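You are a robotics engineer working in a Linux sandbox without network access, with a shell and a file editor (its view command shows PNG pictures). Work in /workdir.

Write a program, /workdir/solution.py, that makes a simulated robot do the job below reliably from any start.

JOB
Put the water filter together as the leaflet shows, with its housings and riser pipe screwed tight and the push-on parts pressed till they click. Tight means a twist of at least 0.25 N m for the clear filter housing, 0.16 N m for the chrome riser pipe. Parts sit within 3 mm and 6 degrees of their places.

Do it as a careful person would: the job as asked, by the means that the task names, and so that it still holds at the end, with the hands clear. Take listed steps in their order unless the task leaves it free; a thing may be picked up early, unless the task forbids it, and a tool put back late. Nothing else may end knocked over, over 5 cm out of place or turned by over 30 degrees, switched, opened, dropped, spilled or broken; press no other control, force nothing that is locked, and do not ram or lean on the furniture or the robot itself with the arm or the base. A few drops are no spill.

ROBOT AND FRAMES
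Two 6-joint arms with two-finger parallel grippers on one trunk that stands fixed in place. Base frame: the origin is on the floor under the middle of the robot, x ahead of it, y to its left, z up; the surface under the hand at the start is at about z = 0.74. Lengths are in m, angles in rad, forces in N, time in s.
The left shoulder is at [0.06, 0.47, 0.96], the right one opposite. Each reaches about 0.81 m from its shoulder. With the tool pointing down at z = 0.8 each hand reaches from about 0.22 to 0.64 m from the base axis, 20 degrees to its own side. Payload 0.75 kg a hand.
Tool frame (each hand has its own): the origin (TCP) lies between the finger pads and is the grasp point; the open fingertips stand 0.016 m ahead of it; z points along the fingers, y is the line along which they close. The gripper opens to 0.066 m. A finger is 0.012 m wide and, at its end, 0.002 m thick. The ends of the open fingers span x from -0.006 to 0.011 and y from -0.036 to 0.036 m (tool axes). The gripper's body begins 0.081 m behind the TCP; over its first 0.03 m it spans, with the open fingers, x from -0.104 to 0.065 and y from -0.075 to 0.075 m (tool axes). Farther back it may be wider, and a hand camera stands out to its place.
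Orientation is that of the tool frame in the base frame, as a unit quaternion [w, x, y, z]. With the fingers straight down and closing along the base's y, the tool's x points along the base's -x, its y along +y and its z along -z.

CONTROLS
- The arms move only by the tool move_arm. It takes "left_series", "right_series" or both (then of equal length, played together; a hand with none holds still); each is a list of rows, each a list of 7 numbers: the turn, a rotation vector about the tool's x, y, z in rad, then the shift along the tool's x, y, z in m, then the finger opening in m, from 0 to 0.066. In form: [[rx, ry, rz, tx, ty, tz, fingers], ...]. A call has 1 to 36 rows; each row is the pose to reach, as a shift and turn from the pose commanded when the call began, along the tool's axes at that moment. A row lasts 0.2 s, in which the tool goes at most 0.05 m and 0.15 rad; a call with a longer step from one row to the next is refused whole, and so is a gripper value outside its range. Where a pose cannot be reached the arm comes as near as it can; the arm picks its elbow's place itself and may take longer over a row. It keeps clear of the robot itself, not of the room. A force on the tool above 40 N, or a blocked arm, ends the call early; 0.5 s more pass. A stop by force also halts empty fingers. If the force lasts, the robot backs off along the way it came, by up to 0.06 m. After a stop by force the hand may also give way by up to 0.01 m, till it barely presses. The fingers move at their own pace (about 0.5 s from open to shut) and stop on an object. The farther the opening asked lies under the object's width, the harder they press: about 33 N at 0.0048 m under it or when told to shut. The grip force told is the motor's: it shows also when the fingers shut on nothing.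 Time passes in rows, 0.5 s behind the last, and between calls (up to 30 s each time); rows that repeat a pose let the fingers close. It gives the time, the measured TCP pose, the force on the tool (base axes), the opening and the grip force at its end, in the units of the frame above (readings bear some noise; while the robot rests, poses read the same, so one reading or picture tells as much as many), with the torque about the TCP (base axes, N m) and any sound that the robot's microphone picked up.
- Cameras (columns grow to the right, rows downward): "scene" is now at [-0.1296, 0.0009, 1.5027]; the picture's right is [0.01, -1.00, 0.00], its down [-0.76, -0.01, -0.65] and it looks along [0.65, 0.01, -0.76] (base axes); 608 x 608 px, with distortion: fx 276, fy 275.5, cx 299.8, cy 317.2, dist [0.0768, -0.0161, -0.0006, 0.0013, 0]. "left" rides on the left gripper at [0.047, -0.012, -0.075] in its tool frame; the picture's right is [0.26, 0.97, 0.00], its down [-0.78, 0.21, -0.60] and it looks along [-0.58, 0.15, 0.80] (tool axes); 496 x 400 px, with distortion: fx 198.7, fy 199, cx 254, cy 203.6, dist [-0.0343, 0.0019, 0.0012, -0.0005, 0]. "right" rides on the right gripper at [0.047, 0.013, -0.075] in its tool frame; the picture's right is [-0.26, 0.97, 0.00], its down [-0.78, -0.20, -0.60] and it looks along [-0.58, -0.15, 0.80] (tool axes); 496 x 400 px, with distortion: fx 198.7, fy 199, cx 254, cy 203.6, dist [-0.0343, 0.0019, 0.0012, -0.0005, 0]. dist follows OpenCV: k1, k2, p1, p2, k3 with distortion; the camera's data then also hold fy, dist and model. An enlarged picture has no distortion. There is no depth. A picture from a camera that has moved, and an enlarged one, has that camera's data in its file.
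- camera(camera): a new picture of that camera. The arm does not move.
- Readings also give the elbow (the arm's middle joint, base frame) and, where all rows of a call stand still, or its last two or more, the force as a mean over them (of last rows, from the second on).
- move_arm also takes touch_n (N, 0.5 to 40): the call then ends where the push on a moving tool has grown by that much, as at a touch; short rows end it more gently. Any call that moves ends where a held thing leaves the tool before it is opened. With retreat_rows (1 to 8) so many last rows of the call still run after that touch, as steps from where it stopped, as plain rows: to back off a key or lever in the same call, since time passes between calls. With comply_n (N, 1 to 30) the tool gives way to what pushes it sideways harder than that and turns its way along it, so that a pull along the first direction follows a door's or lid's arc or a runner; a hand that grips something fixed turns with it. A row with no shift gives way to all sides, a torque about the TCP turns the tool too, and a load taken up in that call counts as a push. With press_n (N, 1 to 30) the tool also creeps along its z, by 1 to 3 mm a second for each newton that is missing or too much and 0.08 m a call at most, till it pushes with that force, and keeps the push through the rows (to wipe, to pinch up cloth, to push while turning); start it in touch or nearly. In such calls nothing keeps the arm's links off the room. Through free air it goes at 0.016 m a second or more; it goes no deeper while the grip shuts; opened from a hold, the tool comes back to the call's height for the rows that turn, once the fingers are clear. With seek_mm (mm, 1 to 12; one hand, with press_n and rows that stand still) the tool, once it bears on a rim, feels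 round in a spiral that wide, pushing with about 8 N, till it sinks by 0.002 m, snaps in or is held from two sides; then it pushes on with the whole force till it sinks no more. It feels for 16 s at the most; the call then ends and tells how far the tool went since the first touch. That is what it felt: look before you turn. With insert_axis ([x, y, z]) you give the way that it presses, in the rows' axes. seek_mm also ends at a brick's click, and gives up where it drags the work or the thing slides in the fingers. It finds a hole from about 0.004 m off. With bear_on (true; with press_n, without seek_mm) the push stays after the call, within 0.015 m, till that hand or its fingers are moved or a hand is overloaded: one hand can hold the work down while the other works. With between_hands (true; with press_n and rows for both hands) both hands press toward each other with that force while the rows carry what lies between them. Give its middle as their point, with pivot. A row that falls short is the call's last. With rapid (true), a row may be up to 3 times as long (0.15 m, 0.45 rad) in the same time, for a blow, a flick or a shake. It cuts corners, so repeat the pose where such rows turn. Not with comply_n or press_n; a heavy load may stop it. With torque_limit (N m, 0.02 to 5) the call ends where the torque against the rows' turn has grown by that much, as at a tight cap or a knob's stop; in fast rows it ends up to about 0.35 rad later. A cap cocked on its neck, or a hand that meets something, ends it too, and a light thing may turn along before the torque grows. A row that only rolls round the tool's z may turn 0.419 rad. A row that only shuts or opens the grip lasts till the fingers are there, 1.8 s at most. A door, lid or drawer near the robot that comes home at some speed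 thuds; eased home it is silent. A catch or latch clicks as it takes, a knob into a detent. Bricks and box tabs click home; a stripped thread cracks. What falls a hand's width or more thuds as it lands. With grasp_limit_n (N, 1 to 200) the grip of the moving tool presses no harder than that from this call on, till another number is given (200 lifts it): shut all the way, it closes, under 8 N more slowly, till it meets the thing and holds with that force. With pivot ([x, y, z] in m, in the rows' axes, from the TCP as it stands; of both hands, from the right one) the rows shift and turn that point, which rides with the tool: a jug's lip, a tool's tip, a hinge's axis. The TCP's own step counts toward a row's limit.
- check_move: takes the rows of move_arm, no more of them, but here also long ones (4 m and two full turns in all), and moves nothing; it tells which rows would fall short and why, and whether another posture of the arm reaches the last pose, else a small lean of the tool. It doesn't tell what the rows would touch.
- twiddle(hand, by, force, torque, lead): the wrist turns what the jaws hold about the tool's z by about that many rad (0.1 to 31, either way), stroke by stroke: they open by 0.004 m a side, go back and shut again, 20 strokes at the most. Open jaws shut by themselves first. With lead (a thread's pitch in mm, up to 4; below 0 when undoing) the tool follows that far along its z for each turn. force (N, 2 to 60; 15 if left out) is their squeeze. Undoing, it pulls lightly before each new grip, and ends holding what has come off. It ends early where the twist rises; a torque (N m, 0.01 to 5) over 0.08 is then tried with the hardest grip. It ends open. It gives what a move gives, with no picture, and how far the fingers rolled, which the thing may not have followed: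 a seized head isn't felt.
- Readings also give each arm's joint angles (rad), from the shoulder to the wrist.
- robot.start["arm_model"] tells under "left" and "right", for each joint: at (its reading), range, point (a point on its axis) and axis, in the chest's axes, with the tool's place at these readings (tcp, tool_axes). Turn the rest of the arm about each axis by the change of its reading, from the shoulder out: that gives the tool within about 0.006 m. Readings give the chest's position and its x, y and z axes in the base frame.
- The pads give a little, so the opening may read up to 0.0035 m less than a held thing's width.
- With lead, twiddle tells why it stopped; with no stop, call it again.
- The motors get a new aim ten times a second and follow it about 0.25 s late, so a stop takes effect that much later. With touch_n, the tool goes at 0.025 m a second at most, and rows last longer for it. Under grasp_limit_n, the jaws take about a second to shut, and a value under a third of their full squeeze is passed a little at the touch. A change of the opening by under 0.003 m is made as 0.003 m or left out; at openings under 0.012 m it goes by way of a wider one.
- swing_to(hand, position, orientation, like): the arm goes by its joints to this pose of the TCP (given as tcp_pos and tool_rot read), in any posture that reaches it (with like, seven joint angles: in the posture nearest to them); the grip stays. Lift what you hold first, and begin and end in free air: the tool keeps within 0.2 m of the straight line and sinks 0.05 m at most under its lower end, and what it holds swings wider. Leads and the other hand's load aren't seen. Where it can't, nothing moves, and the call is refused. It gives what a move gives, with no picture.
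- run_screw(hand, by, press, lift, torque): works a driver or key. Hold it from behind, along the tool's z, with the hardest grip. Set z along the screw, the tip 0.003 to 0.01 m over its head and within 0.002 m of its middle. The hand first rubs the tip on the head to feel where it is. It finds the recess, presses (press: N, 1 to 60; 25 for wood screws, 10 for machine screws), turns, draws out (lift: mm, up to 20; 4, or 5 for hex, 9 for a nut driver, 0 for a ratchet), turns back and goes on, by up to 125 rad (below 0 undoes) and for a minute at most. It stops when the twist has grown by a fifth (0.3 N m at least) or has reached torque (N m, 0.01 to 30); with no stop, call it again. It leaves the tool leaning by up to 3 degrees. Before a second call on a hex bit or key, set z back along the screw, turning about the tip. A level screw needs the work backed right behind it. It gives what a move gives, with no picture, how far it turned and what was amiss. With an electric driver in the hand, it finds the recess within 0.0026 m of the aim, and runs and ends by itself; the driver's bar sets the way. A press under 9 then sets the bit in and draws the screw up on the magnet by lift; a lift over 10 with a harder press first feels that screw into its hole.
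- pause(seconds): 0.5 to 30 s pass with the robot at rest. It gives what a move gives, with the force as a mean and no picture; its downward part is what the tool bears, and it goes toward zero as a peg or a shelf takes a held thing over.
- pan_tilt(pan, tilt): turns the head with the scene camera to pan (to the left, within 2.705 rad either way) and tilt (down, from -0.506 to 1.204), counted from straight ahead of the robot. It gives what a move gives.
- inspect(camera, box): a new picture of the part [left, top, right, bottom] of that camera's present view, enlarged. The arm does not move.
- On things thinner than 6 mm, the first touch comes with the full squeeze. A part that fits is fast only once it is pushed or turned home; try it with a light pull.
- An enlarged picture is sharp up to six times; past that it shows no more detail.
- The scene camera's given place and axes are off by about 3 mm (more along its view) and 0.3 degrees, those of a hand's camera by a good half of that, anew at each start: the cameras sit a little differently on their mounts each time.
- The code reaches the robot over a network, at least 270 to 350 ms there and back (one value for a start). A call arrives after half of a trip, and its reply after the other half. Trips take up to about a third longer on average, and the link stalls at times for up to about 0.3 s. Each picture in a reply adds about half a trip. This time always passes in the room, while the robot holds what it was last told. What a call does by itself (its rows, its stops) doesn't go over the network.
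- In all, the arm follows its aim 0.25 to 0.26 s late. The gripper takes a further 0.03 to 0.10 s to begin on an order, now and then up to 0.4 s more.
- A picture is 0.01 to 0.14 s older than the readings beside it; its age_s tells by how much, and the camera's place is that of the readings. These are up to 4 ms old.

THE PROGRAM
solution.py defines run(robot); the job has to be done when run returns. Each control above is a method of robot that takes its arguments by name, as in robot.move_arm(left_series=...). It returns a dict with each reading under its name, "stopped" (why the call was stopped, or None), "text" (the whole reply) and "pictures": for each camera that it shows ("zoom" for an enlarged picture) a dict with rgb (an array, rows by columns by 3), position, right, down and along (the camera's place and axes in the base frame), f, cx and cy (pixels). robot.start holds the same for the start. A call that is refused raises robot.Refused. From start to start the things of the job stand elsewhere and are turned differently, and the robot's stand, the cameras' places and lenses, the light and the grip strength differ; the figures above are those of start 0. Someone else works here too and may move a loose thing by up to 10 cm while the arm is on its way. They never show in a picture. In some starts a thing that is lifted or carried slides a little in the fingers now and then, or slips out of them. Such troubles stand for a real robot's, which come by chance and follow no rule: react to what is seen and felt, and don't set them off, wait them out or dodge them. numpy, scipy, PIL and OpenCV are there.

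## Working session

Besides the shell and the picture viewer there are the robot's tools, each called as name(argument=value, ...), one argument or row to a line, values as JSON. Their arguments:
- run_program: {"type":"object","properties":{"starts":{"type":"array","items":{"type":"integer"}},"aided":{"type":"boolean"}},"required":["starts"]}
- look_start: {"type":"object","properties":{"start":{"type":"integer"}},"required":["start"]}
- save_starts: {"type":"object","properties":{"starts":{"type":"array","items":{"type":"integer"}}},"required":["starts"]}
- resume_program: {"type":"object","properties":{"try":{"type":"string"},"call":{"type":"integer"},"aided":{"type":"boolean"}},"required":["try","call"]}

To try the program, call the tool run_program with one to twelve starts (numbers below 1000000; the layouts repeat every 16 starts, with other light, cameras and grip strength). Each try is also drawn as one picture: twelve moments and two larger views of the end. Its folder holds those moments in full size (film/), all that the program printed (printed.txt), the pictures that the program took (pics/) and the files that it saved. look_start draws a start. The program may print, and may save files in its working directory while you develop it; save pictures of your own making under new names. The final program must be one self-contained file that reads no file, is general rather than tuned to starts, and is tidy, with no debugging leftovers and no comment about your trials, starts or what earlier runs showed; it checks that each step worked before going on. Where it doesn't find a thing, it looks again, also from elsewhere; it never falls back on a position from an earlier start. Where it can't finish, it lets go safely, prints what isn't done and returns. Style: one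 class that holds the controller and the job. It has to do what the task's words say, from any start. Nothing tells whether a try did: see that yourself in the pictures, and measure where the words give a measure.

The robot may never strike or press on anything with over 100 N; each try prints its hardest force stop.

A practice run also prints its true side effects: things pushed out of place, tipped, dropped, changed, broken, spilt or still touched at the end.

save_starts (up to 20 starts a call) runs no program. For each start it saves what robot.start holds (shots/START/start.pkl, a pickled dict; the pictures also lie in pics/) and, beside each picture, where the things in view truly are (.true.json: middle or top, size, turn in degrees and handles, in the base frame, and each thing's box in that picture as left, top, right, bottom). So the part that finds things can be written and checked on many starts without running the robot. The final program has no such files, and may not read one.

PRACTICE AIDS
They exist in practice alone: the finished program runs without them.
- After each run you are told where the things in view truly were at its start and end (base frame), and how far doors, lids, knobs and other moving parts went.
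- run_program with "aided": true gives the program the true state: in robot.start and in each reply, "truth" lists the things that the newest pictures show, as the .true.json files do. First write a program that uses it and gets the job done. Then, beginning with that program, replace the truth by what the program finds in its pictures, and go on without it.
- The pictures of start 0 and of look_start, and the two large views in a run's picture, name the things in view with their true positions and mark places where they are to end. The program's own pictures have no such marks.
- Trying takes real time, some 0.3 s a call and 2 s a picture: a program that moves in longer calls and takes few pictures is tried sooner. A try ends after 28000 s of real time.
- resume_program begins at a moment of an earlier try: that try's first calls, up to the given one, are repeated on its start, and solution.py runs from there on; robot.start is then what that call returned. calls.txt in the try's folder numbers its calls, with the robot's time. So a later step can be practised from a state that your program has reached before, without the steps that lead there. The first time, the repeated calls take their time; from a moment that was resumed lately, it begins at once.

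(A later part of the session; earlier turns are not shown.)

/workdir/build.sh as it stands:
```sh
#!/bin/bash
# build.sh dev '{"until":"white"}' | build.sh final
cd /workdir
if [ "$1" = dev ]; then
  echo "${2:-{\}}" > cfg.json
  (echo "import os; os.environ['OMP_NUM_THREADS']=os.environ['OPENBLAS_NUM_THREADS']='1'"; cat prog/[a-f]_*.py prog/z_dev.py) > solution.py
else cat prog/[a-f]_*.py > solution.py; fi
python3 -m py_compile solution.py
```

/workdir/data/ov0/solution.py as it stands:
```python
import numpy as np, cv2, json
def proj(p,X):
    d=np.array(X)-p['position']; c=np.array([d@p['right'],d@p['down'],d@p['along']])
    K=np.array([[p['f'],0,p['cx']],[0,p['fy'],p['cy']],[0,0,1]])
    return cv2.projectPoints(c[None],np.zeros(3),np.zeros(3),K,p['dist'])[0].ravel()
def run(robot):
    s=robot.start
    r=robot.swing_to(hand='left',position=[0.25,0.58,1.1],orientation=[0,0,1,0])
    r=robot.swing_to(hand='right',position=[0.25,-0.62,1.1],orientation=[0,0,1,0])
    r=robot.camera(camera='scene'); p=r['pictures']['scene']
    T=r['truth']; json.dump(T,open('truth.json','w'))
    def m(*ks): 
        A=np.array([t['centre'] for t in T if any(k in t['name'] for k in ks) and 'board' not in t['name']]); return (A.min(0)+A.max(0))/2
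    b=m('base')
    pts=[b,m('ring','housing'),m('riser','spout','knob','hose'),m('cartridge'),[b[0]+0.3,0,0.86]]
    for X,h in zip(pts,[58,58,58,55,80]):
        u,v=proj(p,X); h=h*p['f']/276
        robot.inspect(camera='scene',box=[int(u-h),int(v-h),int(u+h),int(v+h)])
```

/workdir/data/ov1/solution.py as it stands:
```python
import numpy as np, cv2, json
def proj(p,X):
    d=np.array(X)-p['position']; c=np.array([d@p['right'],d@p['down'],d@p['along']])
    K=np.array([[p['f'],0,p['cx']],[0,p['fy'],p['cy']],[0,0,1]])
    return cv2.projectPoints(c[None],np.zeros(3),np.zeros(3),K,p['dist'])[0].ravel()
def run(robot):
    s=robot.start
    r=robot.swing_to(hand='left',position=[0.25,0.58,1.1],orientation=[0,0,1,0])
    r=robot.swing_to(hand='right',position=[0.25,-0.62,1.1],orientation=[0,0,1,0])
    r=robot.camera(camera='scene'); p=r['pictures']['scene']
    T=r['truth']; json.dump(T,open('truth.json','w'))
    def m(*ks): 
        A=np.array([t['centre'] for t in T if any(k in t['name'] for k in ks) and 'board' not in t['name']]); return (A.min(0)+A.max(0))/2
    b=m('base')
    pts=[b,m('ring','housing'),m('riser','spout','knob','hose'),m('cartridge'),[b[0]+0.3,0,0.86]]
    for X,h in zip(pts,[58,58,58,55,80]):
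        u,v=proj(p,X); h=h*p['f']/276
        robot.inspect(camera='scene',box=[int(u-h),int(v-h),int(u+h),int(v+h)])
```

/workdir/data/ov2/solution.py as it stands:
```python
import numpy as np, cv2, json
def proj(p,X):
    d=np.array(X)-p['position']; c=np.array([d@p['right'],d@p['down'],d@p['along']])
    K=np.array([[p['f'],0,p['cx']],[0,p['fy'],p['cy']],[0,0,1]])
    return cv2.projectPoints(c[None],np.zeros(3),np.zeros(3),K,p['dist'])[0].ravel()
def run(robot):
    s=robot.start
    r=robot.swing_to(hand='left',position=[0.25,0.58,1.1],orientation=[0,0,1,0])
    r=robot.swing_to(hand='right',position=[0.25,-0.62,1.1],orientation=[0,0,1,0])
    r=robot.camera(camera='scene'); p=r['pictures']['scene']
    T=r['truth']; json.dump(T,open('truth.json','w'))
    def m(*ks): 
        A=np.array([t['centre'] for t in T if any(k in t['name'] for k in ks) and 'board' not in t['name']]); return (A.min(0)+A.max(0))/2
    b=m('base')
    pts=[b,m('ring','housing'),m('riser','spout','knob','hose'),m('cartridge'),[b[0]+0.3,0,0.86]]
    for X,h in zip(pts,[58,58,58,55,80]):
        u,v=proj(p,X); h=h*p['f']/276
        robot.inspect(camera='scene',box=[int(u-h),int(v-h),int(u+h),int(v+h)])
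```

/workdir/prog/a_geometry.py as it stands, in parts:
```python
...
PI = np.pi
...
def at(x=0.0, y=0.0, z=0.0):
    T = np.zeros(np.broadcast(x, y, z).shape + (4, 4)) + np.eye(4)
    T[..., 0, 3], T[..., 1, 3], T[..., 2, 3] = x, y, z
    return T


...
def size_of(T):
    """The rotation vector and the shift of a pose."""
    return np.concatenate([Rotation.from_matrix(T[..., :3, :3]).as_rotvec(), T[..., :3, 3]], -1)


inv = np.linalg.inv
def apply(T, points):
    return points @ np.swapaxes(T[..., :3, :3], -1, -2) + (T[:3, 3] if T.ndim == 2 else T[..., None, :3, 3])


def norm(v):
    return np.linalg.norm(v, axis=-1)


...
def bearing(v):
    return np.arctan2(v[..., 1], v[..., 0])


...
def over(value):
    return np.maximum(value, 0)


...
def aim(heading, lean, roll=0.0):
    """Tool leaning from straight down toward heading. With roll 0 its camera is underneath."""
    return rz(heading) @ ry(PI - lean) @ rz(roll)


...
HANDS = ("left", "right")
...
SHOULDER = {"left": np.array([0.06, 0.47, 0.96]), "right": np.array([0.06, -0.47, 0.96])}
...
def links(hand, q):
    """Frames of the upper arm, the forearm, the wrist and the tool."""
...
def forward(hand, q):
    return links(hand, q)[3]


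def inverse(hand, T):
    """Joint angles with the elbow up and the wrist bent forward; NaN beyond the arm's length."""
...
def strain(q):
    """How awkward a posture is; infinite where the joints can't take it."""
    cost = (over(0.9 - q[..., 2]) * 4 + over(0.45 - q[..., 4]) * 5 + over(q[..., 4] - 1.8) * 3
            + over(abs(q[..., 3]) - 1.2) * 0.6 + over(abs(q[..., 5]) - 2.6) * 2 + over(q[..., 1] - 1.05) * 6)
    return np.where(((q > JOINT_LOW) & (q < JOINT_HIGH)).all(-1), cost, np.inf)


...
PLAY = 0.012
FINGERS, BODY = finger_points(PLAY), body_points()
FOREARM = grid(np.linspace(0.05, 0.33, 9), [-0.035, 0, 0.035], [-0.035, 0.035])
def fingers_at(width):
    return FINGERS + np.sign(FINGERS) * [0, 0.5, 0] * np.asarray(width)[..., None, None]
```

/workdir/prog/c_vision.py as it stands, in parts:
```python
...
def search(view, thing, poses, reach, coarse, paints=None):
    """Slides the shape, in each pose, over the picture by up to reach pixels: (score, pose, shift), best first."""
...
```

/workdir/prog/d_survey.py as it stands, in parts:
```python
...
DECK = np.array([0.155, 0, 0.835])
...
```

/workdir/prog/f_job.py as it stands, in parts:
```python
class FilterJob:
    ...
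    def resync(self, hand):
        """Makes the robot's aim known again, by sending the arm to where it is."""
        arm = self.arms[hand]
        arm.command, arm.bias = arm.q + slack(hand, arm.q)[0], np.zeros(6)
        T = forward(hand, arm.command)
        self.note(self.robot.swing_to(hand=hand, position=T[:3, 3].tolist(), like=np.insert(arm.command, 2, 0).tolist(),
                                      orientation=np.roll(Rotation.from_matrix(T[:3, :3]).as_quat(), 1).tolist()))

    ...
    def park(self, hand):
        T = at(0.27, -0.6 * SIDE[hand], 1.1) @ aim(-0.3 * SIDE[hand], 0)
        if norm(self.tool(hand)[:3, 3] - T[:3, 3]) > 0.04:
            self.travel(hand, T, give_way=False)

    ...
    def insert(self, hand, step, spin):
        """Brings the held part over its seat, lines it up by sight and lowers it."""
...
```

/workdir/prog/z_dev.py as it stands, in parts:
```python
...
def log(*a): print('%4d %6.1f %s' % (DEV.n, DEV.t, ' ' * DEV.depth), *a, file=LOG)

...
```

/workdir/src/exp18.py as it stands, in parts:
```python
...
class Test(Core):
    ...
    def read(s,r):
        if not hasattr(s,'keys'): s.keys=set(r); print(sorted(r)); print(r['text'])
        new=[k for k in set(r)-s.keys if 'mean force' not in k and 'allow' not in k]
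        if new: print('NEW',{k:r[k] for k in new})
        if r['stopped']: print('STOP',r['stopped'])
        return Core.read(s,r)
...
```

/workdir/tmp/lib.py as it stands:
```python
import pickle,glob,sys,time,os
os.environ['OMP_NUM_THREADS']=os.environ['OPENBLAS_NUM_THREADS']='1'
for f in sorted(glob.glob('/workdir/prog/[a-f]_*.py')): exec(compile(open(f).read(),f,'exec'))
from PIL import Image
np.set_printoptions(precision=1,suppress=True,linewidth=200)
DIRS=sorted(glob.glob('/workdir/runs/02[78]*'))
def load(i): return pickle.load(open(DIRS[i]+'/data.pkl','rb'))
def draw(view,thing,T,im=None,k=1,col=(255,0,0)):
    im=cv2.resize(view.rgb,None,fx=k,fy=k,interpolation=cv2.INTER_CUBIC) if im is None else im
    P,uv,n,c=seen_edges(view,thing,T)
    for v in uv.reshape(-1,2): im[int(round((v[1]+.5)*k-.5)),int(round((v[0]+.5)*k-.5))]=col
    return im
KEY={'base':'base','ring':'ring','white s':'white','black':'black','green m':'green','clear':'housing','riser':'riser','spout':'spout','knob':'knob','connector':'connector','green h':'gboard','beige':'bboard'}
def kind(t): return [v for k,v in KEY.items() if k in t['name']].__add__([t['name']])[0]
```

```bash
cd /workdir; cat prog/z_dev.py; cat tools.sh; cat tmp/ed.py; cat tmp/dry.py; ls runs | tail -8
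```

```text
# ================================================================ development only
import pickle, time, traceback, io, json, os
np.set_printoptions(precision=1, suppress=True, linewidth=200)
KEY = {'base': 'base', 'ring': 'ring', 'white s': 'white', 'black': 'black', 'green m': 'green', 'clear': 'housing', 'riser': 'riser',
       'spout': 'spout', 'knob': 'knob', 'connector': 'connector'}
def tkind(t): return ([v for k, v in KEY.items() if k in t['name']] + [t['name']])[0]
NAMED = {**SHAPES, 'BASE': BASE, 'GB': GREEN_BOARD, 'BB': BEIGE_BOARD, 'LEAF': LEAFLET}
CFG = json.load(open('/workdir/cfg.json'))
LOG = open('log.txt', 'w', buffering=1)
DEV = SimpleNamespace(t=0, n=0, truth=[], pics=0, job=None, depth=0, views=[])
def log(*a): print('%4d %6.1f %s' % (DEV.n, DEV.t, ' ' * DEV.depth), *a, file=LOG)

class Proxy:
    def __init__(s, robot): s.r, s.start, s.Refused = robot, robot.start, robot.Refused
    def __getattr__(s, name):
        f = getattr(s.r, name)
        def call(**k):
            try: r = f(**k)
            except s.Refused as e:
                DEV.n += CFG.get('count_refused', 1); log('REFUSED', name, str(e)[:300]); raise
            DEV.n += 1; DEV.t = r.get('time_s', DEV.t)
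            if r.get('truth'):
                new = r['truth']; DEV.truth = new + [t for t in DEV.truth if not any(t['name'] == a['name'] and (norm(np.subtract(t['centre'], a['centre'])) < .03 or tkind(t) not in ('ring', 'housing')) for a in new)]
            if r.get('heard'): log('HEARD', r['heard'])
            if r.get('stopped') or 'out of reach' in r['text']: log('STOP', name, r.get('stopped'), '|', r['text'][:300].replace('\n', ' '))
            return r
        return call

def vs_truth(kind, T, thing=None):
    thing = thing or SHAPES[kind]; c = apply(T, thing.centre); L = [t for t in DEV.truth if tkind(t) == kind]
    if not L: return 'no truth'
    t = min(L, key=lambda t: norm(t['centre'] - c)); B = [t for t in DEV.truth if tkind(t) == 'base']
    e = (DEV.job.base()[:3, 3] + .024 * UP - B[0]['centre']) if B else 0
    return 'd=%s%s tilt %d/%d' % ((c - t['centre'] - e) * 1000, '' if B else '(abs)', np.degrees(np.arccos(min(T[2, 2], 1))), t['tilt'])

def on_base(kind, P):
    B = [t for t in DEV.truth if tkind(t) == 'base']
    if not B: return ''
    T = at(*B[0]['centre'][:2], TABLE) @ rz(np.radians(B[0]['yaw']))
    L = [(apply(inv(T), np.array(t['centre'])), t) for t in DEV.truth if tkind(t) == kind]
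    return ' '.join('%s t%d y%d' % (np.round(p * 1000), t['tilt'], np.degrees(wrap(np.radians(t['yaw'] - B[0]['yaw'])))) for p, t in L if norm(p[:2]) < .2 and abs(p[1]) < .07 and norm(t['centre'] - P[:3, 3]) < .06)

def overlay(tag, views, thing, T, size=360):
    ims = []
    for v in views:
        k = 2; im = cv2.resize(v.rgb, None, fx=k, fy=k, interpolation=cv2.INTER_CUBIC)
        for p in seen_edges(v, thing, T)[1][:, 1::2].reshape(-1, 2): cv2.circle(im, (int(round((p[0] + .5) * k - .5)), int(round((p[1] + .5) * k - .5))), 1, (255, 0, 255), -1)
        c = apply(T, thing.centre); half = min(max(1.5 * thing.radius, .045) * scale_at(v, c) * k, 600); u = project(v, c) * k; s = size / 2 / half
        ims.append(cv2.warpAffine(cv2.GaussianBlur(im, (0, 0), max(.3, .35 / s)), np.array([[s, 0, size / 2 - s * u[0]], [0, s, size / 2 - s * u[1]]]), (size, size)))
    os.makedirs('ov', exist_ok=True); cv2.imwrite('ov/%04d_%s.jpg' % (DEV.n, tag), np.hstack(ims)[..., ::-1], [cv2.IMWRITE_JPEG_QUALITY, 88])

class P(pickle.Pickler):
    def persistent_id(s, o):
        if isinstance(o, SimpleNamespace):
            for k, v in NAMED.items():
                if v is o: return k
class U(pickle.Unpickler):
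    def persistent_load(s, k): return NAMED[k]

_track, _locate, _large = track, locate, locate_large
def track(views, thing, T, prior):
    r = _track(views, thing, T, prior); DEV.fit, DEV.views = r, views
    name = ([k for k, v in NAMED.items() if v is thing] + ['BASE'])[0]
    if name != 'BASE' and CFG.get('ov', 1) or r.quality < .3: overlay(name, views, thing, r.pose)
    if name != 'BASE': log('track', name, ''.join(v.camera[0] for v in views), 'q%.2f n%d' % (r.quality, r.count), 'off', np.int32(r.offset[:3] * 1000), r.offset[3:] * 1000, vs_truth(name, r.pose), on_base(name, r.pose))
    return r
def locate(views, paints, kind, seed, heights):
    r = _locate(views, paints, kind, seed, heights)
    log('locate', kind, ''.join(v.camera[0] for v in views), '%.2f' % r[0], '' if r[1] is None else vs_truth(kind, r[1]))
    if r[1] is not None: overlay('loc_' + kind, views, SHAPES[kind], r[1])
    return r
def locate_large(view, paints, thing, span):
    r = _large(view, paints, thing, span); log('large', ([k for k, v in NAMED.items() if v is thing] + ['BASE'])[0], '%.2f' % r[0], '' if r[1] is None else (r[1][:2, 3] * 1000, round(np.degrees(bearing(r[1][:3, 0])))))
    return r

def desc(G): return 'lean%.1f%s az%.1f z%.0f' % (np.arccos(np.clip(-G[2, 2], -1, 1)), 'u' if G[2, 0] > 0 else 'd', bearing(G[:3, 2]), G[2, 3] * 1000)

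class Dev(FilterJob):
    def sight(s, view):
        b = s.state.copy(); ok = super().sight(view); f = DEV.fit
        if not ok or CFG.get('sight', 0) or norm(f.offset[3:]) > .002: log('sight', view.camera, ok, 'q%.2f n%d' % (f.quality, f.count), 'off', f.offset * 1000)
        return ok
    def calibrate(s, hand):
        super().calibrate(hand); log('cal', hand, s.state[SLOTS[hand]] * 1000, 'base', s.state[:3] * 1000, vs_truth('base', s.base(), SimpleNamespace(centre=.024 * UP)))
    def next_plan(s, steps):
        t = time.process_time(); p = super().next_plan(steps)
        log('PLAN', p.part.kind, p.step.x, p.hand, '%.1f' % p.cost, desc(p.grasp), 'spin %.2f' % p.spin, 'rest' if p.rest is not None else '', '%.1fs' % (time.process_time() - t)); return p
    def plan_strokes(s, part, how):
        r = super().plan_strokes(part, how); log('strokes', r[0], desc(r[1]), '%.1f' % (r[3] - r[2])); return r
    def twist(s, hand):
        r = super().twist(hand); DEV.tw.append(round(r, 2)); return r
    def recover(s):
        DEV.mis = getattr(DEV, 'mis', 0) + 1
        if DEV.mis > CFG.get('mis', 99): raise KeyboardInterrupt
        super().recover()
    def turn(s, step, how, angle):
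        DEV.tw = []; a = bearing(step.part.seat[:3, 0]); z = step.part.seat[2, 3]
        try: return super().turn(step, how, angle)
        finally: log('turned', step.kind, 'dz %.1f' % ((z - step.part.seat[2, 3]) * 1000), 'twist', *DEV.tw)
    def press(s, hand, T, newtons):
        super().press(hand, T, newtons); log('press', newtons, 'dz', (s.tool(hand)[:3, 3] - T[:3, 3]) * 1000, 'F', np.array(s.reading[hand + '_ft_force']), 'op', s.reading[hand + '_opening'])
    def grip(s, hand, opening, squeeze=200):
        super().grip(hand, opening, squeeze)
        if opening == 0 and hasattr(DEV, 'tw'): DEV.tw.append('|%.2f|' % FilterJob.twist(s, hand))
        if opening == 0 and DEV.quiet < 2: log('grip', s.reading[hand + '_opening'], s.reading[hand + '_grip_force'])
        DEV.quiet += 1 - 2 * (opening > 0) * 0
    def settle(s, hand, T, tolerance, *a):
        super().settle(hand, T, tolerance, *a); m = (s.tool(hand) - T)[:3, 3]
        if norm(m) > 2 * tolerance: log('unsettled', m * 1000, 'tol', tolerance * 1000)
    def advance(s, steps):
        os.makedirs('st', exist_ok=True); d = {k: v for k, v in vars(s).items() if k not in ('robot', 'assembly', 'prepare')}
        with open('st/%04d.pkl' % DEV.n, 'wb') as f: P(f).dump(d)
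        log('=== ADVANCE', steps[0].kind, 'cpu %.0f' % time.process_time(), *[(t['centre'], t['yaw']) for t in DEV.truth if tkind(t) == 'base'])
        if steps[0].kind == CFG.get('until') or DEV.t > CFG.get('tmax', 1e9): raise KeyboardInterrupt
        super().advance(steps)
    def prepare(s):
        if CFG.get('resume'):
            d = U(open(CFG['resume'], 'rb')).load(); vars(s).update(d); DEV.n = int(os.path.basename(CFG['resume'])[:4]); s.note(s.robot.r.pause(seconds=.5)); DEV.n += 1
            s.assembly = shape(*BASE.pieces, *[moved(piece, part.seat) for part in s.built_in for piece in part.shape.pieces])
            for new, old in zip(sum(LEAFLET_STEPS, []), sum(s.steps, [])): vars(old).update({'turned': 0, 'fast': False, **vars(old), **vars(new)})
            for arm in s.arms.values(): arm.halted = False
            raise Resumed
        super().prepare()
class Resumed(Exception): pass

def traced(name):
    f = getattr(Dev, name)
    def g(s, *a, **k):
        log(name, *[x if isinstance(x, (str, int, float)) else getattr(x, 'kind', '') for x in a]); DEV.depth += 1; DEV.quiet = 0
        try: return f(s, *a, **k)
        except RuntimeError as e:
            if not getattr(e, 'told', 0): log('MISHAP', e); e.told = 1
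            raise
        finally: DEV.depth -= 1
    setattr(Dev, name, g)
for name in 'survey take put_down insert lower push_home turn seat_of secure drag recover review set_aside finish'.split():
    if hasattr(Dev, name): traced(name)

def run(robot):
    job = DEV.job = Dev.__new__(Dev) if CFG.get('resume') else Dev(Proxy(robot)); DEV.quiet = 0; job.robot = Proxy(robot); job.snapped = False
    try:
        if CFG.get('resume'):
            try: job.prepare()
            except Resumed: job.prepare = lambda: None
        if CFG.get('exp'): exec(open(CFG['exp']).read(), globals()); experiment(job)
        else: job.run()
    except KeyboardInterrupt: log('until')
    except Exception: log('CRASH', traceback.format_exc()); print(traceback.format_exc()[-600:])
    import resource
    log('END cpu %.0f mem %d' % (time.process_time(), resource.getrusage(0).ru_maxrss / 1000), 'undone', [s.kind for s in sum(job.steps, []) if not s.done])
last(){ ls -d /workdir/runs/* | tail -1; }
def rep(f,a,b,n=1):
    p='/workdir/prog/'+[x for x in __import__('os').listdir('/workdir/prog') if x.startswith(f)][0]; s=open(p).read()
    assert s.count(a)>=1 and (n==0 or s.count(a)==n),(f,s.count(a),a); open(p,'w').write(s.replace(a,b))
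def method(name,new,f='f'):
    import re
    p='/workdir/prog/'+[x for x in __import__('os').listdir('/workdir/prog') if x.startswith(f)][0]; s=open(p).read()
    ind='    ' if f=='f' else ''
    m=re.search(r'^%sdef %s\(.*?(?=^\n+%s\S|\Z)'%(ind,name,' {0,4}' if ind else ''),s,re.S|re.M); assert m,name
    open(p,'w').write(s[:m.start()]+(new.strip('\n')+'\n' if new else '')+s[m.end()+(0 if new else 1):])
exec(open('/workdir/tmp/lib.py').read())
START=pickle.load(open(sorted(glob.glob('/workdir/shots/*/start.pkl'))[0],'rb'))
def desc(G):
    z=G[:3,2]; return 'b%.1f%s'%(np.arccos(np.clip(-z[2],-1,1)),'u' if G[2,0]>0 else 'd')
def setup(i,jit=None):
    D=load(i); J=FilterJob(SimpleNamespace(start=START,Refused=KeyError)); sv=pickle.load(open(f'tmp/sv{i}.pkl','rb')); d=dict(sv)
    J.props=[SimpleNamespace(shape=s,pose=d[k]) for k,s in (('leaflet',LEAFLET),('gboard',GREEN_BOARD),('bboard',BEIGE_BOARD))]
    J.shift_base(d['base'],0); J.front=min(d['gboard'][0,3],d['bboard'][0,3])-.17; H=relief(J.props)
    TR=[t for t in D['truth']]; TR+=list({t['name']:t for v in D['views'] for t in v[2] if t['name'] not in [a['name'] for a in TR]}.values())
    e=(d['base'][:3,3]-[t for t in TR if kind(t)=='base'][0]['centre'])*[1,1,0]; sv=[a for a in sv]
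    for p in J.parts:
        k=[n for n,a in enumerate(sv) if a[0]==p.kind][0]; T=sv.pop(k)[1]; c=apply(T,p.shape.centre); L=[t for t in TR if kind(t)==p.kind]
        if L and p.kind not in('ring','housing'):
            t=L[0]
            if norm(t['centre']+e-c)>.015 or abs(np.degrees(np.arccos(T[2,2]))-t['tilt'])>20:
                R=rz(np.radians(t['yaw']))@ry(np.radians(t['tilt'])); T=at(*(t['centre']+e-apply(R,p.shape.centre)))@R
        p.pose=set_down(p.shape,T,H)
    return J
def dry(J,tag):
    out=[]; t0=time.process_time()
    for n in range(6):
        d=J.plan_drag()
        if not d: break
        try: h,g=J.plan_boss_grip(*d)
        except RuntimeError as e: out.append('DRAGFAIL'); break
        out.append('drag(%d,%.2f,%s)'%(*d,h[0])); J.shift_base(J.base()@about(np.array([-d[0]*PIVOT_X,0,0]),rz(d[1])),0)
    out.append('rc%.1f'%J.reach_cost(J.base()[None])[0])
    for grp in J.steps:
        for n in range(9):
            steps=[s for s in grp if not s.done]
            if not steps: break
            try: p=J.next_plan(steps)
            except RuntimeError as e: out.append('FAIL:'+steps[0].kind); steps[0].done=True; continue
            out.append('%s%s%s%.1f'%(p.part.kind[:3],p.hand[0].upper(),'>' if p.rest is not None else ':',p.cost)+(desc(p.grasp) if '-v' in sys.argv else ''))
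            if p.rest is not None: p.part.pose=p.rest@rz(p.spin); continue
            st=p.step; p.part.seat=at(st.x,0,st.rest)@rz(p.spin); J.things()
            for how in list(st.strokes)+([SWIVEL] if st.kind=='spout' and p.spin else []):
                try: h,g,a,b=J.plan_strokes(p.part,how); out[-1]+='[%s%s %.1f]'%(h[0],desc(g),b-a)
                except RuntimeError: out[-1]+='[FAIL]'
            p.part.seat=at(st.x,0,st.seat); st.done=True
    print(tag,' '.join(out),'%.0fs'%(time.process_time()-t0),flush=True)
if __name__=='__main__':
    for i in [int(a) for a in sys.argv[1:] if a!='-v']: dry(setup(i),i)
029_start6
030_start6
031_start6
032_start6
033_start6
034_start6
035_start6
036_start6
```

```bash
cd /workdir; grep -v "large\|track [a-z]* s q" runs/036_start6/log.txt | cut -c1-330 | tail -70; tail -30 runs/036_start6/calls.txt | cut -c1-250; ls runs/036_start6 runs/036_start6/st; cat runs/036_start6/printed.txt
```

```text
 494    0.0  === ADVANCE housing cpu 1
 494    0.0  PLAN housing -0.078 left 0.4 lean0.0d az0.0 z64 spin 0.00  0.1s
 494    0.0  take 
 498  845.9   track housing ls q0.48 n152 off [0 8 0] [ 0.2  1.3 -2.3] d=[ 0.3 -0.2  0.2] tilt 0/0 
 501  851.9   grip 0.05 32.8
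 502  853.7  insert left housing 0.0
 507  867.8   track housing sl q0.50 n124 off [ 5 -2  0] [0.2 0.2 0.2] d=[ 0.8 -0.1  0.6] tilt 0/0 [-78.  -1. 173.] t0 y88
 510  870.5   track housing sl q0.51 n124 off [0 0 0] [ 0.  -0.  -0.2] d=[ 0.4 -0.3  0.9] tilt 0/0 [-78.  -1. 161.] t0 y88
 513  873.9   track housing sl q0.57 n121 off [-3  2  0] [ 0.2  0.2 -0.9] d=[ 0.6 -1.  -0.4] tilt 0/0 [-79.  -1.  96.] t0 y88
 514  876.6   lower left housing 
 516  879.6    press 3 dz [0.6 0.3 0.2] F [-5.3  5.7  6.6] op 0.05
 520  885.3  secure housing
 520  885.3   seat_of housing 0.0425
 522  885.3    track housing sl q0.54 n146 off [-2  0  0] [-0.  -0.1  0.1] d=[ 0.6 -0.3  0.1] tilt 0/0 [-78.  -1.  88.] t0 y86
 522  885.3   turn housing  17.8
 522  885.3    strokes left lean0.0d az0.0 z62 1.8
 528  895.2    grip 0.0496 18.3
 577 1028.1    turned housing dz 8.5 twist |-0.00| |-0.03| |-0.04| |-0.04| |-0.04| |-0.03| |-0.10| |0.00| |-0.01| |-0.11|
 577 1028.1   turn housing  9
 577 1028.1    strokes left lean0.2d az0.0 z63 1.8
 583 1039.0    grip 0.05 24.1
 603 1067.8    turned housing dz 0.5 twist |-0.04| -0.03 -0.07 -0.05 -0.08 0.08 0.01 0.28 |-0.11| 0.28 |-0.06| 0.33
 603 1067.8   seat_of housing 0.0335
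 605 1067.8    track housing sl q0.54 n163 off [-1  0  0] [-0.  -0.   0.3] d=[ 0.7 -0.3  0.3] tilt 0/0 [-78.  -1.  79.] t0 y83
 605 1067.8  === ADVANCE connector cpu 7 ([0.37, 0.025, 0.764], -113.0)
 605 1067.8  PLAN connector -0.136 right 5.8 lean1.2u az0.0 z21 spin 0.00 rest 0.6s
 605 1067.8  take 
 608 1074.1   track connector rs q0.60 n43 off [-2 -3 -2] [-0.7 -3.  -1.4] d=[-0.1 -0.9 -0. ] tilt 89/90 
 611 1079.5   grip 0.0166 32.7
 612 1081.3  put_down right 
 616 1091.5   track connector rs q0.42 n21 off [-10   5   1] [-0.1 -0.4  0.2] d=[-0.2 -0.2  0.3] tilt 89/90 
 621 1099.8  === ADVANCE connector cpu 8 ([0.37, 0.025, 0.764], -113.0)
 621 1099.8  PLAN connector -0.136 left 1.9 lean0.8u az0.0 z26 spin 0.00  0.1s
 621 1099.8  take 
 625 1111.7   track connector ls q0.53 n30 off [-5  2  4] [ 0.6  4.8 -0.1] d=[-1.  -0.8 -0.1] tilt 89/90 
 629 1117.7   STOP move_arm None | time_s: 1117.7 left_tcp_pos: [0.2735, 0.1101, 0.7773] left_tool_rot: [0.324, -0.471, 0.802, 0.173] left_ft_force: [1.4, -8.8, -3.3] left_moment: [0.23, 0.03, 0.1] left_opening: 0.0296 left_grip_force: 0.0 left_joint angles: [1.279, 0.85, 0.0, 1.407, -0.536, 1.459, 2.56] left_elbow: [0.136, 0.21
 630 1117.7   REFUSED swing_to it found no way there; nothing moved
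 630 1117.7  recover
 640 1123.1   survey 
 640 1123.1  === ADVANCE connector cpu 12 ([0.37, 0.025, 0.764], -113.0)
 640 1123.1  PLAN connector -0.136 left 1.9 lean0.8u az0.0 z26 spin 0.00  0.1s
 640 1123.1  take 
 643 1135.9   track connector ls q0.52 n30 off [ 0  0 -2] [0.2 0.1 0. ] d=[-0.8 -0.7 -0. ] tilt 89/90 
 644 1138.3   STOP move_arm None | time_s: 1138.3 left_tcp_pos: [0.2655, 0.098, 0.7935] left_tool_rot: [0.326, -0.475, 0.799, 0.174] left_ft_force: [0.9, -3.2, 1.7] left_moment: [0.19, 0.08, 0.17] left_opening: 0.0296 left_grip_force: 0.1 left_joint angles: [1.302, 0.846, 0.0, 1.349, -0.522, 1.527, 2.557] left_elbow: [0.1301, 0.
 645 1139.3   MISHAP the left arm fell short
 645 1139.3  recover
 655 1144.4   survey 
 655 1144.4  === ADVANCE connector cpu 16 ([0.37, 0.025, 0.764], -113.0)
 655 1144.4  PLAN connector -0.136 left 1.9 lean0.8u az0.0 z26 spin 0.00  0.1s
 655 1144.4  take 
 658 1157.1   track connector ls q0.51 n30 off [0 0 1] [ 0.2 -0.1  0.1] d=[-0.7 -0.8  0.1] tilt 89/90 
 659 1159.4   STOP move_arm None | time_s: 1159.4 left_tcp_pos: [0.2629, 0.0982, 0.7933] left_tool_rot: [0.326, -0.47, 0.801, 0.175] left_ft_force: [0.8, -3.2, 1.2] left_moment: [0.2, 0.07, 0.18] left_opening: 0.0296 left_grip_force: 0.1 left_joint angles: [1.307, 0.845, 0.0, 1.354, -0.522, 1.527, 2.552] left_elbow: [0.1291, 0.2
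 660 1160.5   MISHAP the left arm fell short
 660 1160.5  recover
 670 1165.5   survey 
 670 1165.5  === ADVANCE connector cpu 21 ([0.37, 0.025, 0.764], -113.0)
 670 1165.5  PLAN connector -0.136 left 1.9 lean0.8u az0.0 z26 spin 0.00  0.1s
 670 1165.5  take 
 673 1178.7   track connector ls q0.51 n30 off [ 0  0 -1] [-0.2  0.1 -0.2] d=[-0.8 -0.7 -0.1] tilt 89/90 
 674 1181.0   STOP move_arm None | time_s: 1181.0 left_tcp_pos: [0.2661, 0.0988, 0.7938] left_tool_rot: [0.324, -0.472, 0.801, 0.176] left_ft_force: [0.4, -2.8, 2.4] left_moment: [0.19, 0.08, 0.12] left_opening: 0.0296 left_grip_force: 0.0 left_joint angles: [1.3, 0.845, 0.0, 1.351, -0.52, 1.527, 2.546] left_elbow: [0.1308, 0.21
 675 1182.0   MISHAP the left arm fell short
 675 1182.0  recover
 675 1182.0  until
 675 1182.0  END cpu 21 mem 218 undone ['connector', 'riser', 'spout', 'knob']
645 1144.4 s move_arm
646 1144.7 s inspect
647 1145.2 s inspect
648 1145.6 s inspect
649 1146.1 s inspect
650 1146.6 s inspect
651 1147.1 s inspect
652 1147.5 s inspect
653 1148.0 s inspect
654 1150.8 s inspect
655 1157.1 s move_arm
656 1157.4 s inspect
657 1157.9 s inspect
658 1159.4 s move_arm
659 1160.5 s swing_to
660 1165.5 s move_arm
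661 1165.8 s inspect
662 1166.3 s inspect
663 1166.8 s inspect
664 1167.3 s inspect
665 1167.8 s inspect
666 1168.2 s inspect
667 1168.7 s inspect
668 1169.2 s inspect
669 1172.2 s inspect
670 1178.7 s move_arm
671 1179.0 s inspect
672 1179.5 s inspect
673 1181.0 s move_arm
674 1182.0 s swing_to
runs/036_start6:
calls.txt
film
film.png
log.txt
ov
pics
printed.txt
solution.py
st

runs/036_start6/st:
0494.pkl
0605.pkl
0621.pkl
0640.pkl
0655.pkl
0670.pkl
Trying again: it found no way there; nothing moved.
Trying again: the left arm fell short.
Trying again: the left arm fell short.
Trying again: the left arm fell short.
```

```bash
cd /workdir; grep -n " 1099.8 \| 1067.8 \| 1117.7 " runs/036_start6/calls.txt; head -3 runs/036_start6/calls.txt; grep -rn "robot's body\|would meet" --include=*.txt runs | cut -c1-500 | head -8
```

```text
603:603 1067.8 s move_arm
621:621 1099.8 s move_arm
629:629 1117.7 s move_arm
1 0.9 s swing_to
2 1.9 s swing_to
3 5.4 s move_arm
runs/018_start6/printed.txt:22:0.35 0 -0.35 0.2 left hand would fall short: row 13, 14, 15, 16, 17, 18, 19, 20, 21 (row 13: the arm would meet the robot's body; short by 0.004 m and 0.0 rad; no clear posture reaches the last pose from here)
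runs/018_start6/printed.txt:27:0.35 0 0 0.2 left hand would fall short: row 13, 14, 15, 16, 17, 18, 19, 20, 21 (row 13: the arm would meet the robot's body; short by 0.004 m and 0.0 rad; no clear posture reaches the last pose from here)
runs/018_start6/printed.txt:32:0.35 0 0.35 0.2 left hand would fall short: row 13, 14, 15, 16, 17, 18, 19, 20, 21 (row 13: the arm would meet the robot's body; short by 0.005 m and 0.0 rad; no clear posture reaches the last pose from here)
runs/018_start6/printed.txt:33:0.35 0 0.35 0.24 left hand would fall short: row 18, 19, 20, 21 (row 18: the arm would meet the robot's body; short by 0.005 m and 0.0 rad; no clear posture reaches the last pose from here; it does with the tool turned by [-0.035, 0.244, -0.07] rad about the base axes)
runs/018_start6/printed.txt:37:0.35 0 0.7 0.2 left hand would fall short: row 9, 10, 11, 12, 13, 14, 15, 16, 17, 18, 19, 20, 21 (row 9: the arm would meet the robot's body; short by 0.005 m and 0.0 rad; no clear posture reaches the last pose from here)
runs/018_start6/printed.txt:38:0.35 0 0.7 0.24 left hand would fall short: row 13, 14, 15, 16, 17, 18, 19, 20, 21 (row 13: the arm would meet the robot's body; short by 0.007 m and 0.0 rad; no clear posture reaches the last pose from here)
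runs/018_start6/printed.txt:42:0.35 1.57 -0.35 0.2 left hand would fall short: row 15, 16, 17, 18, 19, 20, 21 (row 15: the arm would meet the robot's body; short by 0.011 m and 0.0 rad; no clear posture reaches the last pose from here)
runs/018_start6/printed.txt:47:0.35 1.57 0 0.2 left hand would fall short: row 13, 14, 15, 16, 17, 18, 19, 20, 21 (row 13: the arm would meet the robot's body; short by 0.004 m and 0.0 rad; no clear posture reaches the last pose from here)
```

View /workdir/runs/036_start6/film.png

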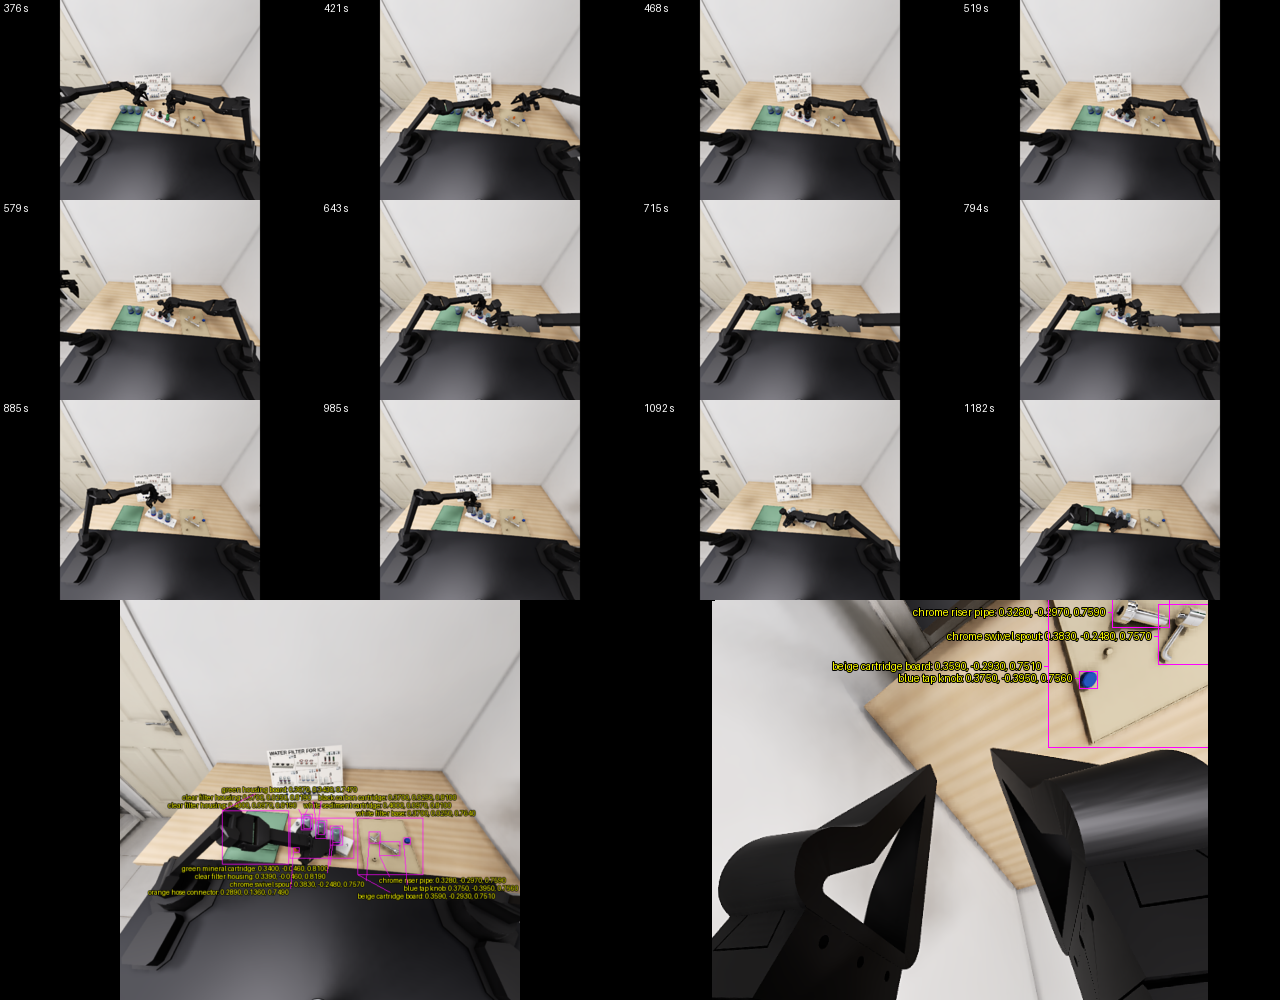

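```bash
cd /workdir; cat > tmp/e30.py <<'EOF'
def experiment(s):
    import re
    rng=np.random.default_rng(1); out=[]
    for hand in HANDS: s.resync(hand)
    s.park('right')
    hand='left'; arm=s.arms[hand]
    n=0
    while n<260:
        y=rng.uniform(-.15,.6); z=rng.choice([.755,.755,.77,.79,.82,.86,.9]); lean=rng.uniform(0,1.35); roll=rng.uniform(-PI,PI)
        p=np.array([.42,y,z]); head=bearing(p-SHOULDER[hand])+rng.uniform(-1.3,1.3)
        Ts=at(x=-np.arange(29)*.009)@at(*p)@aim(head,lean,roll)
        q=inverse(hand,Ts); ok=np.cumsum(strain(q))<np.inf
        if ok.sum()<20 or abs(np.diff(q[ok],axis=0)).max()>.3: continue
        q=q[ok]
        lead=np.linspace(arm.command,q[0],8)[1:-1]
        rows=np.r_[lead,q]
        ser=size_of(inv(forward(hand,arm.command))@forward(hand,rows))
        try: r=s.robot.r.check_move(left_series=np.insert(ser,6,.03,1).tolist())
        except s.robot.Refused as e: log('ref',str(e)[:200]); n+=.2; continue
        n+=1; out.append((rows,r['text']))
    pickle.dump(out,open('probe.pkl','wb'))
EOF
sed -i "s/'count_refused', 1/'count_refused', 0/; s/r\['text'\]\[:300\].replace('\\\\n', ' ')/' '.join(l for l in r['text'].split('\\\\n') if 'reach' in l or 'stop' in l)[:400]/" prog/z_dev.py; grep -n "STOP" prog/z_dev.py; ./build.sh dev '{"exp":"/workdir/tmp/e30.py"}'
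```

```text
27:            if r.get('stopped') or 'out of reach' in r['text']: log('STOP', name, r.get('stopped'), '|', ' '.join(l for l in r['text'].split('\n') if 'reach' in l or 'stop' in l)[:400])
```

run_program(
  starts=[6],
  aided=true,
)

```text
start 6: the program ran to its end; ended at 87 s after 263 calls; force stops 0; side effects: none; picture: runs/037_start6/film.png
truly, at the start (base frame, m): white filter base middle [0.372, 0.029, 0.764], turned -112.0 degrees; red seal ring middle [0.299, 0.423, 0.757], turned 88.0 degrees; white sediment cartridge middle [0.485, -0.203, 0.788], turned 96.0 degrees; red seal ring middle [0.297, 0.345, 0.757], turned 88.0 degrees; black carbon cartridge middle [0.583, -0.177, 0.78], turned 4.0 degrees; red seal ring middle [0.294, 0.267, 0.757], turned 88.0 degrees; green mineral cartridge middle [0.508, -0.128, 0.78], turned -63.0 degrees; clear filter housing middle [0.429, 0.419, 0.793], turned 88.0 degrees; clear filter housing middle [0.427, 0.341, 0.793], turned 88.0 degrees; clear filter housing middle [0.424, 0.263, 0.793], turned 88.0 degrees; chrome riser pipe middle [0.328, -0.297, 0.759], turned 53.0 degrees; chrome swivel spout middle [0.383, -0.248, 0.757], turned -38.0 degrees; blue tap knob middle [0.375, -0.395, 0.756], turned 9.0 degrees; orange hose connector middle [0.399, -0.307, 0.757], turned 154.0 degrees; beige cartridge board middle [0.359, -0.293, 0.751], turned -89.0 degrees; green housing board middle [0.367, 0.343, 0.747], turned -92.0 degrees
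truly, at the end (base frame, m): white filter base middle [0.372, 0.029, 0.764], turned -112.0 degrees; red seal ring middle [0.299, 0.423, 0.757], turned 88.0 degrees; white sediment cartridge middle [0.485, -0.203, 0.788], turned 96.0 degrees; red seal ring middle [0.297, 0.345, 0.757], turned 88.0 degrees; black carbon cartridge middle [0.583, -0.177, 0.78], turned 4.0 degrees; red seal ring middle [0.294, 0.267, 0.757], turned 88.0 degrees; green mineral cartridge middle [0.508, -0.128, 0.78], turned -63.0 degrees; clear filter housing middle [0.429, 0.419, 0.793], turned 88.0 degrees; clear filter housing middle [0.427, 0.341, 0.793], turned 88.0 degrees; clear filter housing middle [0.424, 0.263, 0.793], turned 88.0 degrees; chrome riser pipe middle [0.328, -0.297, 0.759], turned 53.0 degrees; chrome swivel spout middle [0.383, -0.248, 0.757], turned -38.0 degrees; blue tap knob middle [0.375, -0.395, 0.756], turned 9.0 degrees; orange hose connector middle [0.399, -0.307, 0.757], turned 154.0 degrees; green housing board middle [0.367, 0.343, 0.747], turned -92.0 degrees
```

```bash
cd /workdir; cat runs/037_start6/log.txt | tail -3; cat tmp/lib.py | head -30; cat > tmp/pr.py <<'EOF'
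exec(open('/workdir/tmp/lib.py').read())
import re
D=pickle.load(open('runs/037_start6/probe.pkl','rb'))
from collections import Counter
C=Counter(); R=[]
for rows,t in D:
    m=re.search(r'\(row (\d+): ([^;]*);(?: short by ([\d.]+) m)?',t)
    C[m.group(2) if m else t[:60]]+=1
    if m and 'body' in m.group(2) and int(m.group(1))>7:
        k=int(m.group(1))-1; R.append((rows[k],float(m.group(3)),rows[k-1]))
print(C); print(D[0][1][:400])
for q,sh,qp in R[:70]:
    T=forward('left',q)@np.eye(4); T=at(x=sh)@T
    b=apply(T,BODY); f=apply(T,fingers_at(.03-PLAY)); fo=apply(at(x=sh)@links('left',q)[1],FOREARM)
    def d(p): 
        v=np.c_[over(p[:,0]-DECK[0]),over(p[:,2]-DECK[2])]; e=norm(v); k=e.argmin(); return e[k]*1000,k
    (db,kb),(df,kf),(do,ko)=d(b),d(f),d(fo)
    print('tcp',np.int32(T[:3,3]*1000),'lean %.1f'%np.arccos(-T[2,2]),'body %3.0f'%db,np.int32(BODY[kb]*1000),np.int32(b[kb]*1000),'fing %3.0f fore %3.0f'%(df,do))
EOF
python tmp/pr.py
```

```text
   3    6.0  END cpu 1 mem 105 undone ['ring', 'ring', 'ring', 'white', 'black', 'green', 'housing', 'housing', 'housing', 'connector', 'riser', 'spout', 'knob']
import pickle,glob,sys,time,os
os.environ['OMP_NUM_THREADS']=os.environ['OPENBLAS_NUM_THREADS']='1'
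for f in sorted(glob.glob('/workdir/prog/[a-f]_*.py')): exec(compile(open(f).read(),f,'exec'))
from PIL import Image
np.set_printoptions(precision=1,suppress=True,linewidth=200)
DIRS=sorted(glob.glob('/workdir/runs/02[78]*'))
def load(i): return pickle.load(open(DIRS[i]+'/data.pkl','rb'))
def draw(view,thing,T,im=None,k=1,col=(255,0,0)):
    im=cv2.resize(view.rgb,None,fx=k,fy=k,interpolation=cv2.INTER_CUBIC) if im is None else im
    P,uv,n,c=seen_edges(view,thing,T)
    for v in uv.reshape(-1,2): im[int(round((v[1]+.5)*k-.5)),int(round((v[0]+.5)*k-.5))]=col
    return im
KEY={'base':'base','ring':'ring','white s':'white','black':'black','green m':'green','clear':'housing','riser':'riser','spout':'spout','knob':'knob','connector':'connector','green h':'gboard','beige':'bboard'}
def kind(t): return [v for k,v in KEY.items() if k in t['name']].__add__([t['name']])[0]
Counter({"the arm would meet the robot's body": 162, 'every row is in reach': 41, 'joint 6 at its end (1 is at the shoulder)': 34, 'joint 4 at its end (1 is at the shoulder)': 12, "the arm can't take that pose from this posture": 4, 'joint 2 at its end (1 is at the shoulder)': 4, 'the arm is stretched': 3})
every row is in reach
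tcp [332 317 755] lean 1.0 body  14 [  32  -10 -215] [168 199 835] fing 108 fore   0
tcp [362  -6 789] lean 1.2 body   1 [ -32  -32 -215] [147 -22 835] fing 131 fore   0
tcp [345 539 770] lean 1.1 body  12 [ -10  -32 -215] [166 435 838] fing 113 fore   9
tcp [210 469 860] lean 0.2 body  72 [ 31  24 -56] [163 487 906] fing  40 fore 175
tcp [265 368 859] lean 0.5 body  45 [-113   27  -91] [156 466 880] fing  67 fore 155
tcp [261 165 754] lean 0.1 body  19 [-27 -77 -70] [174 169 818] fing  51 fore  92
tcp [303 393 790] lean 0.6 body  14 [-113  -27 -132] [160 308 847] fing  71 fore  86
tcp [260 457 820] lean 0.5 body  28 [ 27 -77 -70] [161 465 861] fing  42 fore 122
tcp [274 597 755] lean 0.3 body   0 [-113   27 -111] [143 663 821] fing  52 fore  71
tcp [279 165 790] lean 0.6 body  16 [ 63 -25 -92] [171 157 826] fing  57 fore  74
tcp [246 -67 754] lean 0.4 body  21 [ 63 -25 -92] [175 -38 839] fing  50 fore  79
tcp [388 282 754] lean 1.3 body  17 [  32  -32 -215] [171 259 784] fing 158 fore   0
tcp [248 555 820] lean 0.3 body  42 [-113  -27  -91] [150 461 876] fing  40 fore 139
tcp [180 411 900] lean 0.3 body 107 [-39 -24 -56] [168 469 941] fing  53 fore 214
tcp [ 173 -130  859] lean 0.6 body  41 [ 27  77 -70] [157 -25 875] fing  18 fore 145
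tcp [277 -54 769] lean 0.8 body   9 [  32   32 -144] [148 -23 844] fing  50 fore  34
tcp [382 303 755] lean 1.2 body  15 [ -32  -32 -215] [170 303 814] fing 151 fore   0
tcp [253 564 754] lean 0.2 body  14 [ 27 -77 -98] [165 537 844] fing  39 fore  81
tcp [293  -6 754] lean 0.7 body  11 [  32   32 -144] [165 -19 836] fing  62 fore  24
tcp [250 565 755] lean 0.9 body  13 [ 27 -77 -98] [168 471 777] fing  39 fore  28
tcp [247 299 755] lean 0.4 body  24 [ 63 -25 -66] [178 308 820] fing  56 fore  83
tcp [238 352 789] lean 0.2 body  16 [-27  77 -70] [160 395 849] fing  37 fore 118
tcp [379 574 755] lean 1.1 body  12 [ -32   32 -215] [166 558 809] fing 152 fore   0
tcp [290 560 790] lean 0.8 body  22 [-27  77 -98] [176 610 819] fing  67 fore  58
tcp [224   8 819] lean 0.2 body  56 [-27  77 -70] [178  80 885] fing  31 fore 149
tcp [231 124 790] lean 0.9 body  16 [ 27  77 -70] [170 198 838] fing  36 fore  95
tcp [264  50 755] lean 1.1 body  18 [-113   27  -91] [173 145 822] fing  90 fore 105
tcp [226 132 790] lean 0.8 body  20 [  0 -77 -70] [175 209 837] fing  35 fore 101
tcp [268 474 819] lean 1.1 body  14 [ 27 -77 -98] [168 395 808] fing  45 fore  41
tcp [293 368 790] lean 0.5 body  12 [-113  -27 -111] [167 278 835] fing  66 fore  93
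tcp [182 584 860] lean 0.3 body  70 [ 31  24 -56] [134 603 905] fing  21 fore 172
tcp [273 138 755] lean 1.3 body  12 [  32  -32 -215] [167 325 797] fing  51 fore   6
tcp [264 580 770] lean 0.2 body  21 [-27 -77 -70] [176 569 831] fing  54 fore  98
tcp [291 -81 859] lean 1.3 body  20 [  32  -32 -121] [165 -49 852] fing  67 fore  26
tcp [246 249 770] lean 0.2 body  14 [ 27  77 -70] [169 303 821] fing  35 fore  91
tcp [324 204 754] lean 0.9 body  16 [  32  -32 -191] [165 132 846] fing 104 fore   9
tcp [296 167 820] lean 1.2 body  16 [-113   27 -132] [171 291 817] fing  88 fore  70
tcp [217 -25 754] lean 0.2 body   2 [-113  -27  -91] [100   9 837] fing  30 fore  73
tcp [338  48 859] lean 1.0 body  13 [-113  -27 -132] [167  80 839] fing 125 fore  93
tcp [272 452 860] lean 1.2 body  14 [-27 -77 -98] [168 381 834] fing  56 fore  62
tcp [245  48 770] lean 0.0 body   7 [ 27  77 -70] [161  52 837] fing  37 fore 103
tcp [245 511 754] lean 0.3 body   8 [ 63  25 -92] [162 489 829] fing  36 fore  82
tcp [247 547 820] lean 0.2 body  42 [ 27 -77 -70] [156 534 876] fing  39 fore 143
tcp [269 -84 769] lean 0.5 body  13 [ 27  77 -98] [167 -24 817] fing  46 fore  65
tcp [188  90 859] lean 0.7 body  24 [-113  -27  -91] [ 43  66 859] fing  15 fore 129
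tcp [248 155 820] lean 0.7 body   0 [ 63  25 -66] [154 145 831] fing  24 fore  99
tcp [275 -46 770] lean 0.7 body  16 [ 63 -25 -92] [171 -19 807] fing  53 fore  39
tcp [284 574 860] lean 1.3 body  14 [-113  -27 -132] [168 460 791] fing  62 fore  45
tcp [251 256 790] lean 0.3 body   9 [ 27  77 -70] [161 280 842] fing  32 fore 104
tcp [264 137 789] lean 0.7 body  17 [-113   27 -132] [172 280 835] fing  52 fore  87
tcp [338 126 790] lean 1.2 body   0 [ -32  -32 -215] [147 224 833] fing 112 fore   0
tcp [186 590 860] lean 0.5 body  50 [ 63  25 -66] [120 653 885] fing  20 fore 152
tcp [260 337 755] lean 0.5 body   9 [ 63  25 -92] [164 317 812] fing  45 fore  58
tcp [273   0 754] lean 0.4 body  15 [ 27 -77 -98] [169 -38 819] fing  49 fore  60
tcp [245 460 819] lean 0.3 body  42 [ 63 -25 -66] [184 517 865] fing  37 fore 138
tcp [303 449 860] lean 1.3 body  27 [  32   32 -168] [169 560 857] fing  90 fore  39
tcp [170 487 900] lean 0.3 body 109 [ 31 -24 -56] [132 451 943] fing  46 fore 215
tcp [247 549 819] lean 0.2 body  41 [ 27 -77 -70] [158 526 875] fing  39 fore 143
tcp [182  32 860] lean 1.3 body   0 [ 63  25 -92] [136 132 827] fing  16 fore  42
tcp [336 173 769] lean 0.9 body   9 [-113  -27 -132] [163 143 765] fing 107 fore  21
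tcp [279  63 755] lean 0.3 body  18 [-27 -77 -98] [173  80 824] fing  57 fore  72
tcp [231 107 754] lean 1.3 body  19 [-27  77 -70] [173 197 766] fing  40 fore  84
tcp [243 501 860] lean 0.5 body  54 [ 27  77 -70] [168 428 887] fing  53 fore 160
tcp [251 105 755] lean 0.1 body  19 [ 27 -77 -70] [173 133 824] fing  50 fore  99
tcp [206 414 820] lean 0.2 body  36 [ 31 -24 -56] [170 381 867] fing  27 fore 137
tcp [395  -4 789] lean 1.3 body  21 [  32  -32 -215] [176   8 807] fing 169 fore   6
tcp [323 465 754] lean 1.1 body  10 [  32  -10 -215] [164 337 831] fing 102 fore   0
tcp [242 150 755] lean 0.6 body  17 [-27  77 -70] [172 201 818] fing  44 fore  88
tcp [261 493 770] lean 0.4 body  15 [ 63  25 -92] [170 525 831] fing  55 fore  82
tcp [286 478 754] lean 1.3 body   0 [-113    0 -132] [149 583 731] fing  71 fore  20
```

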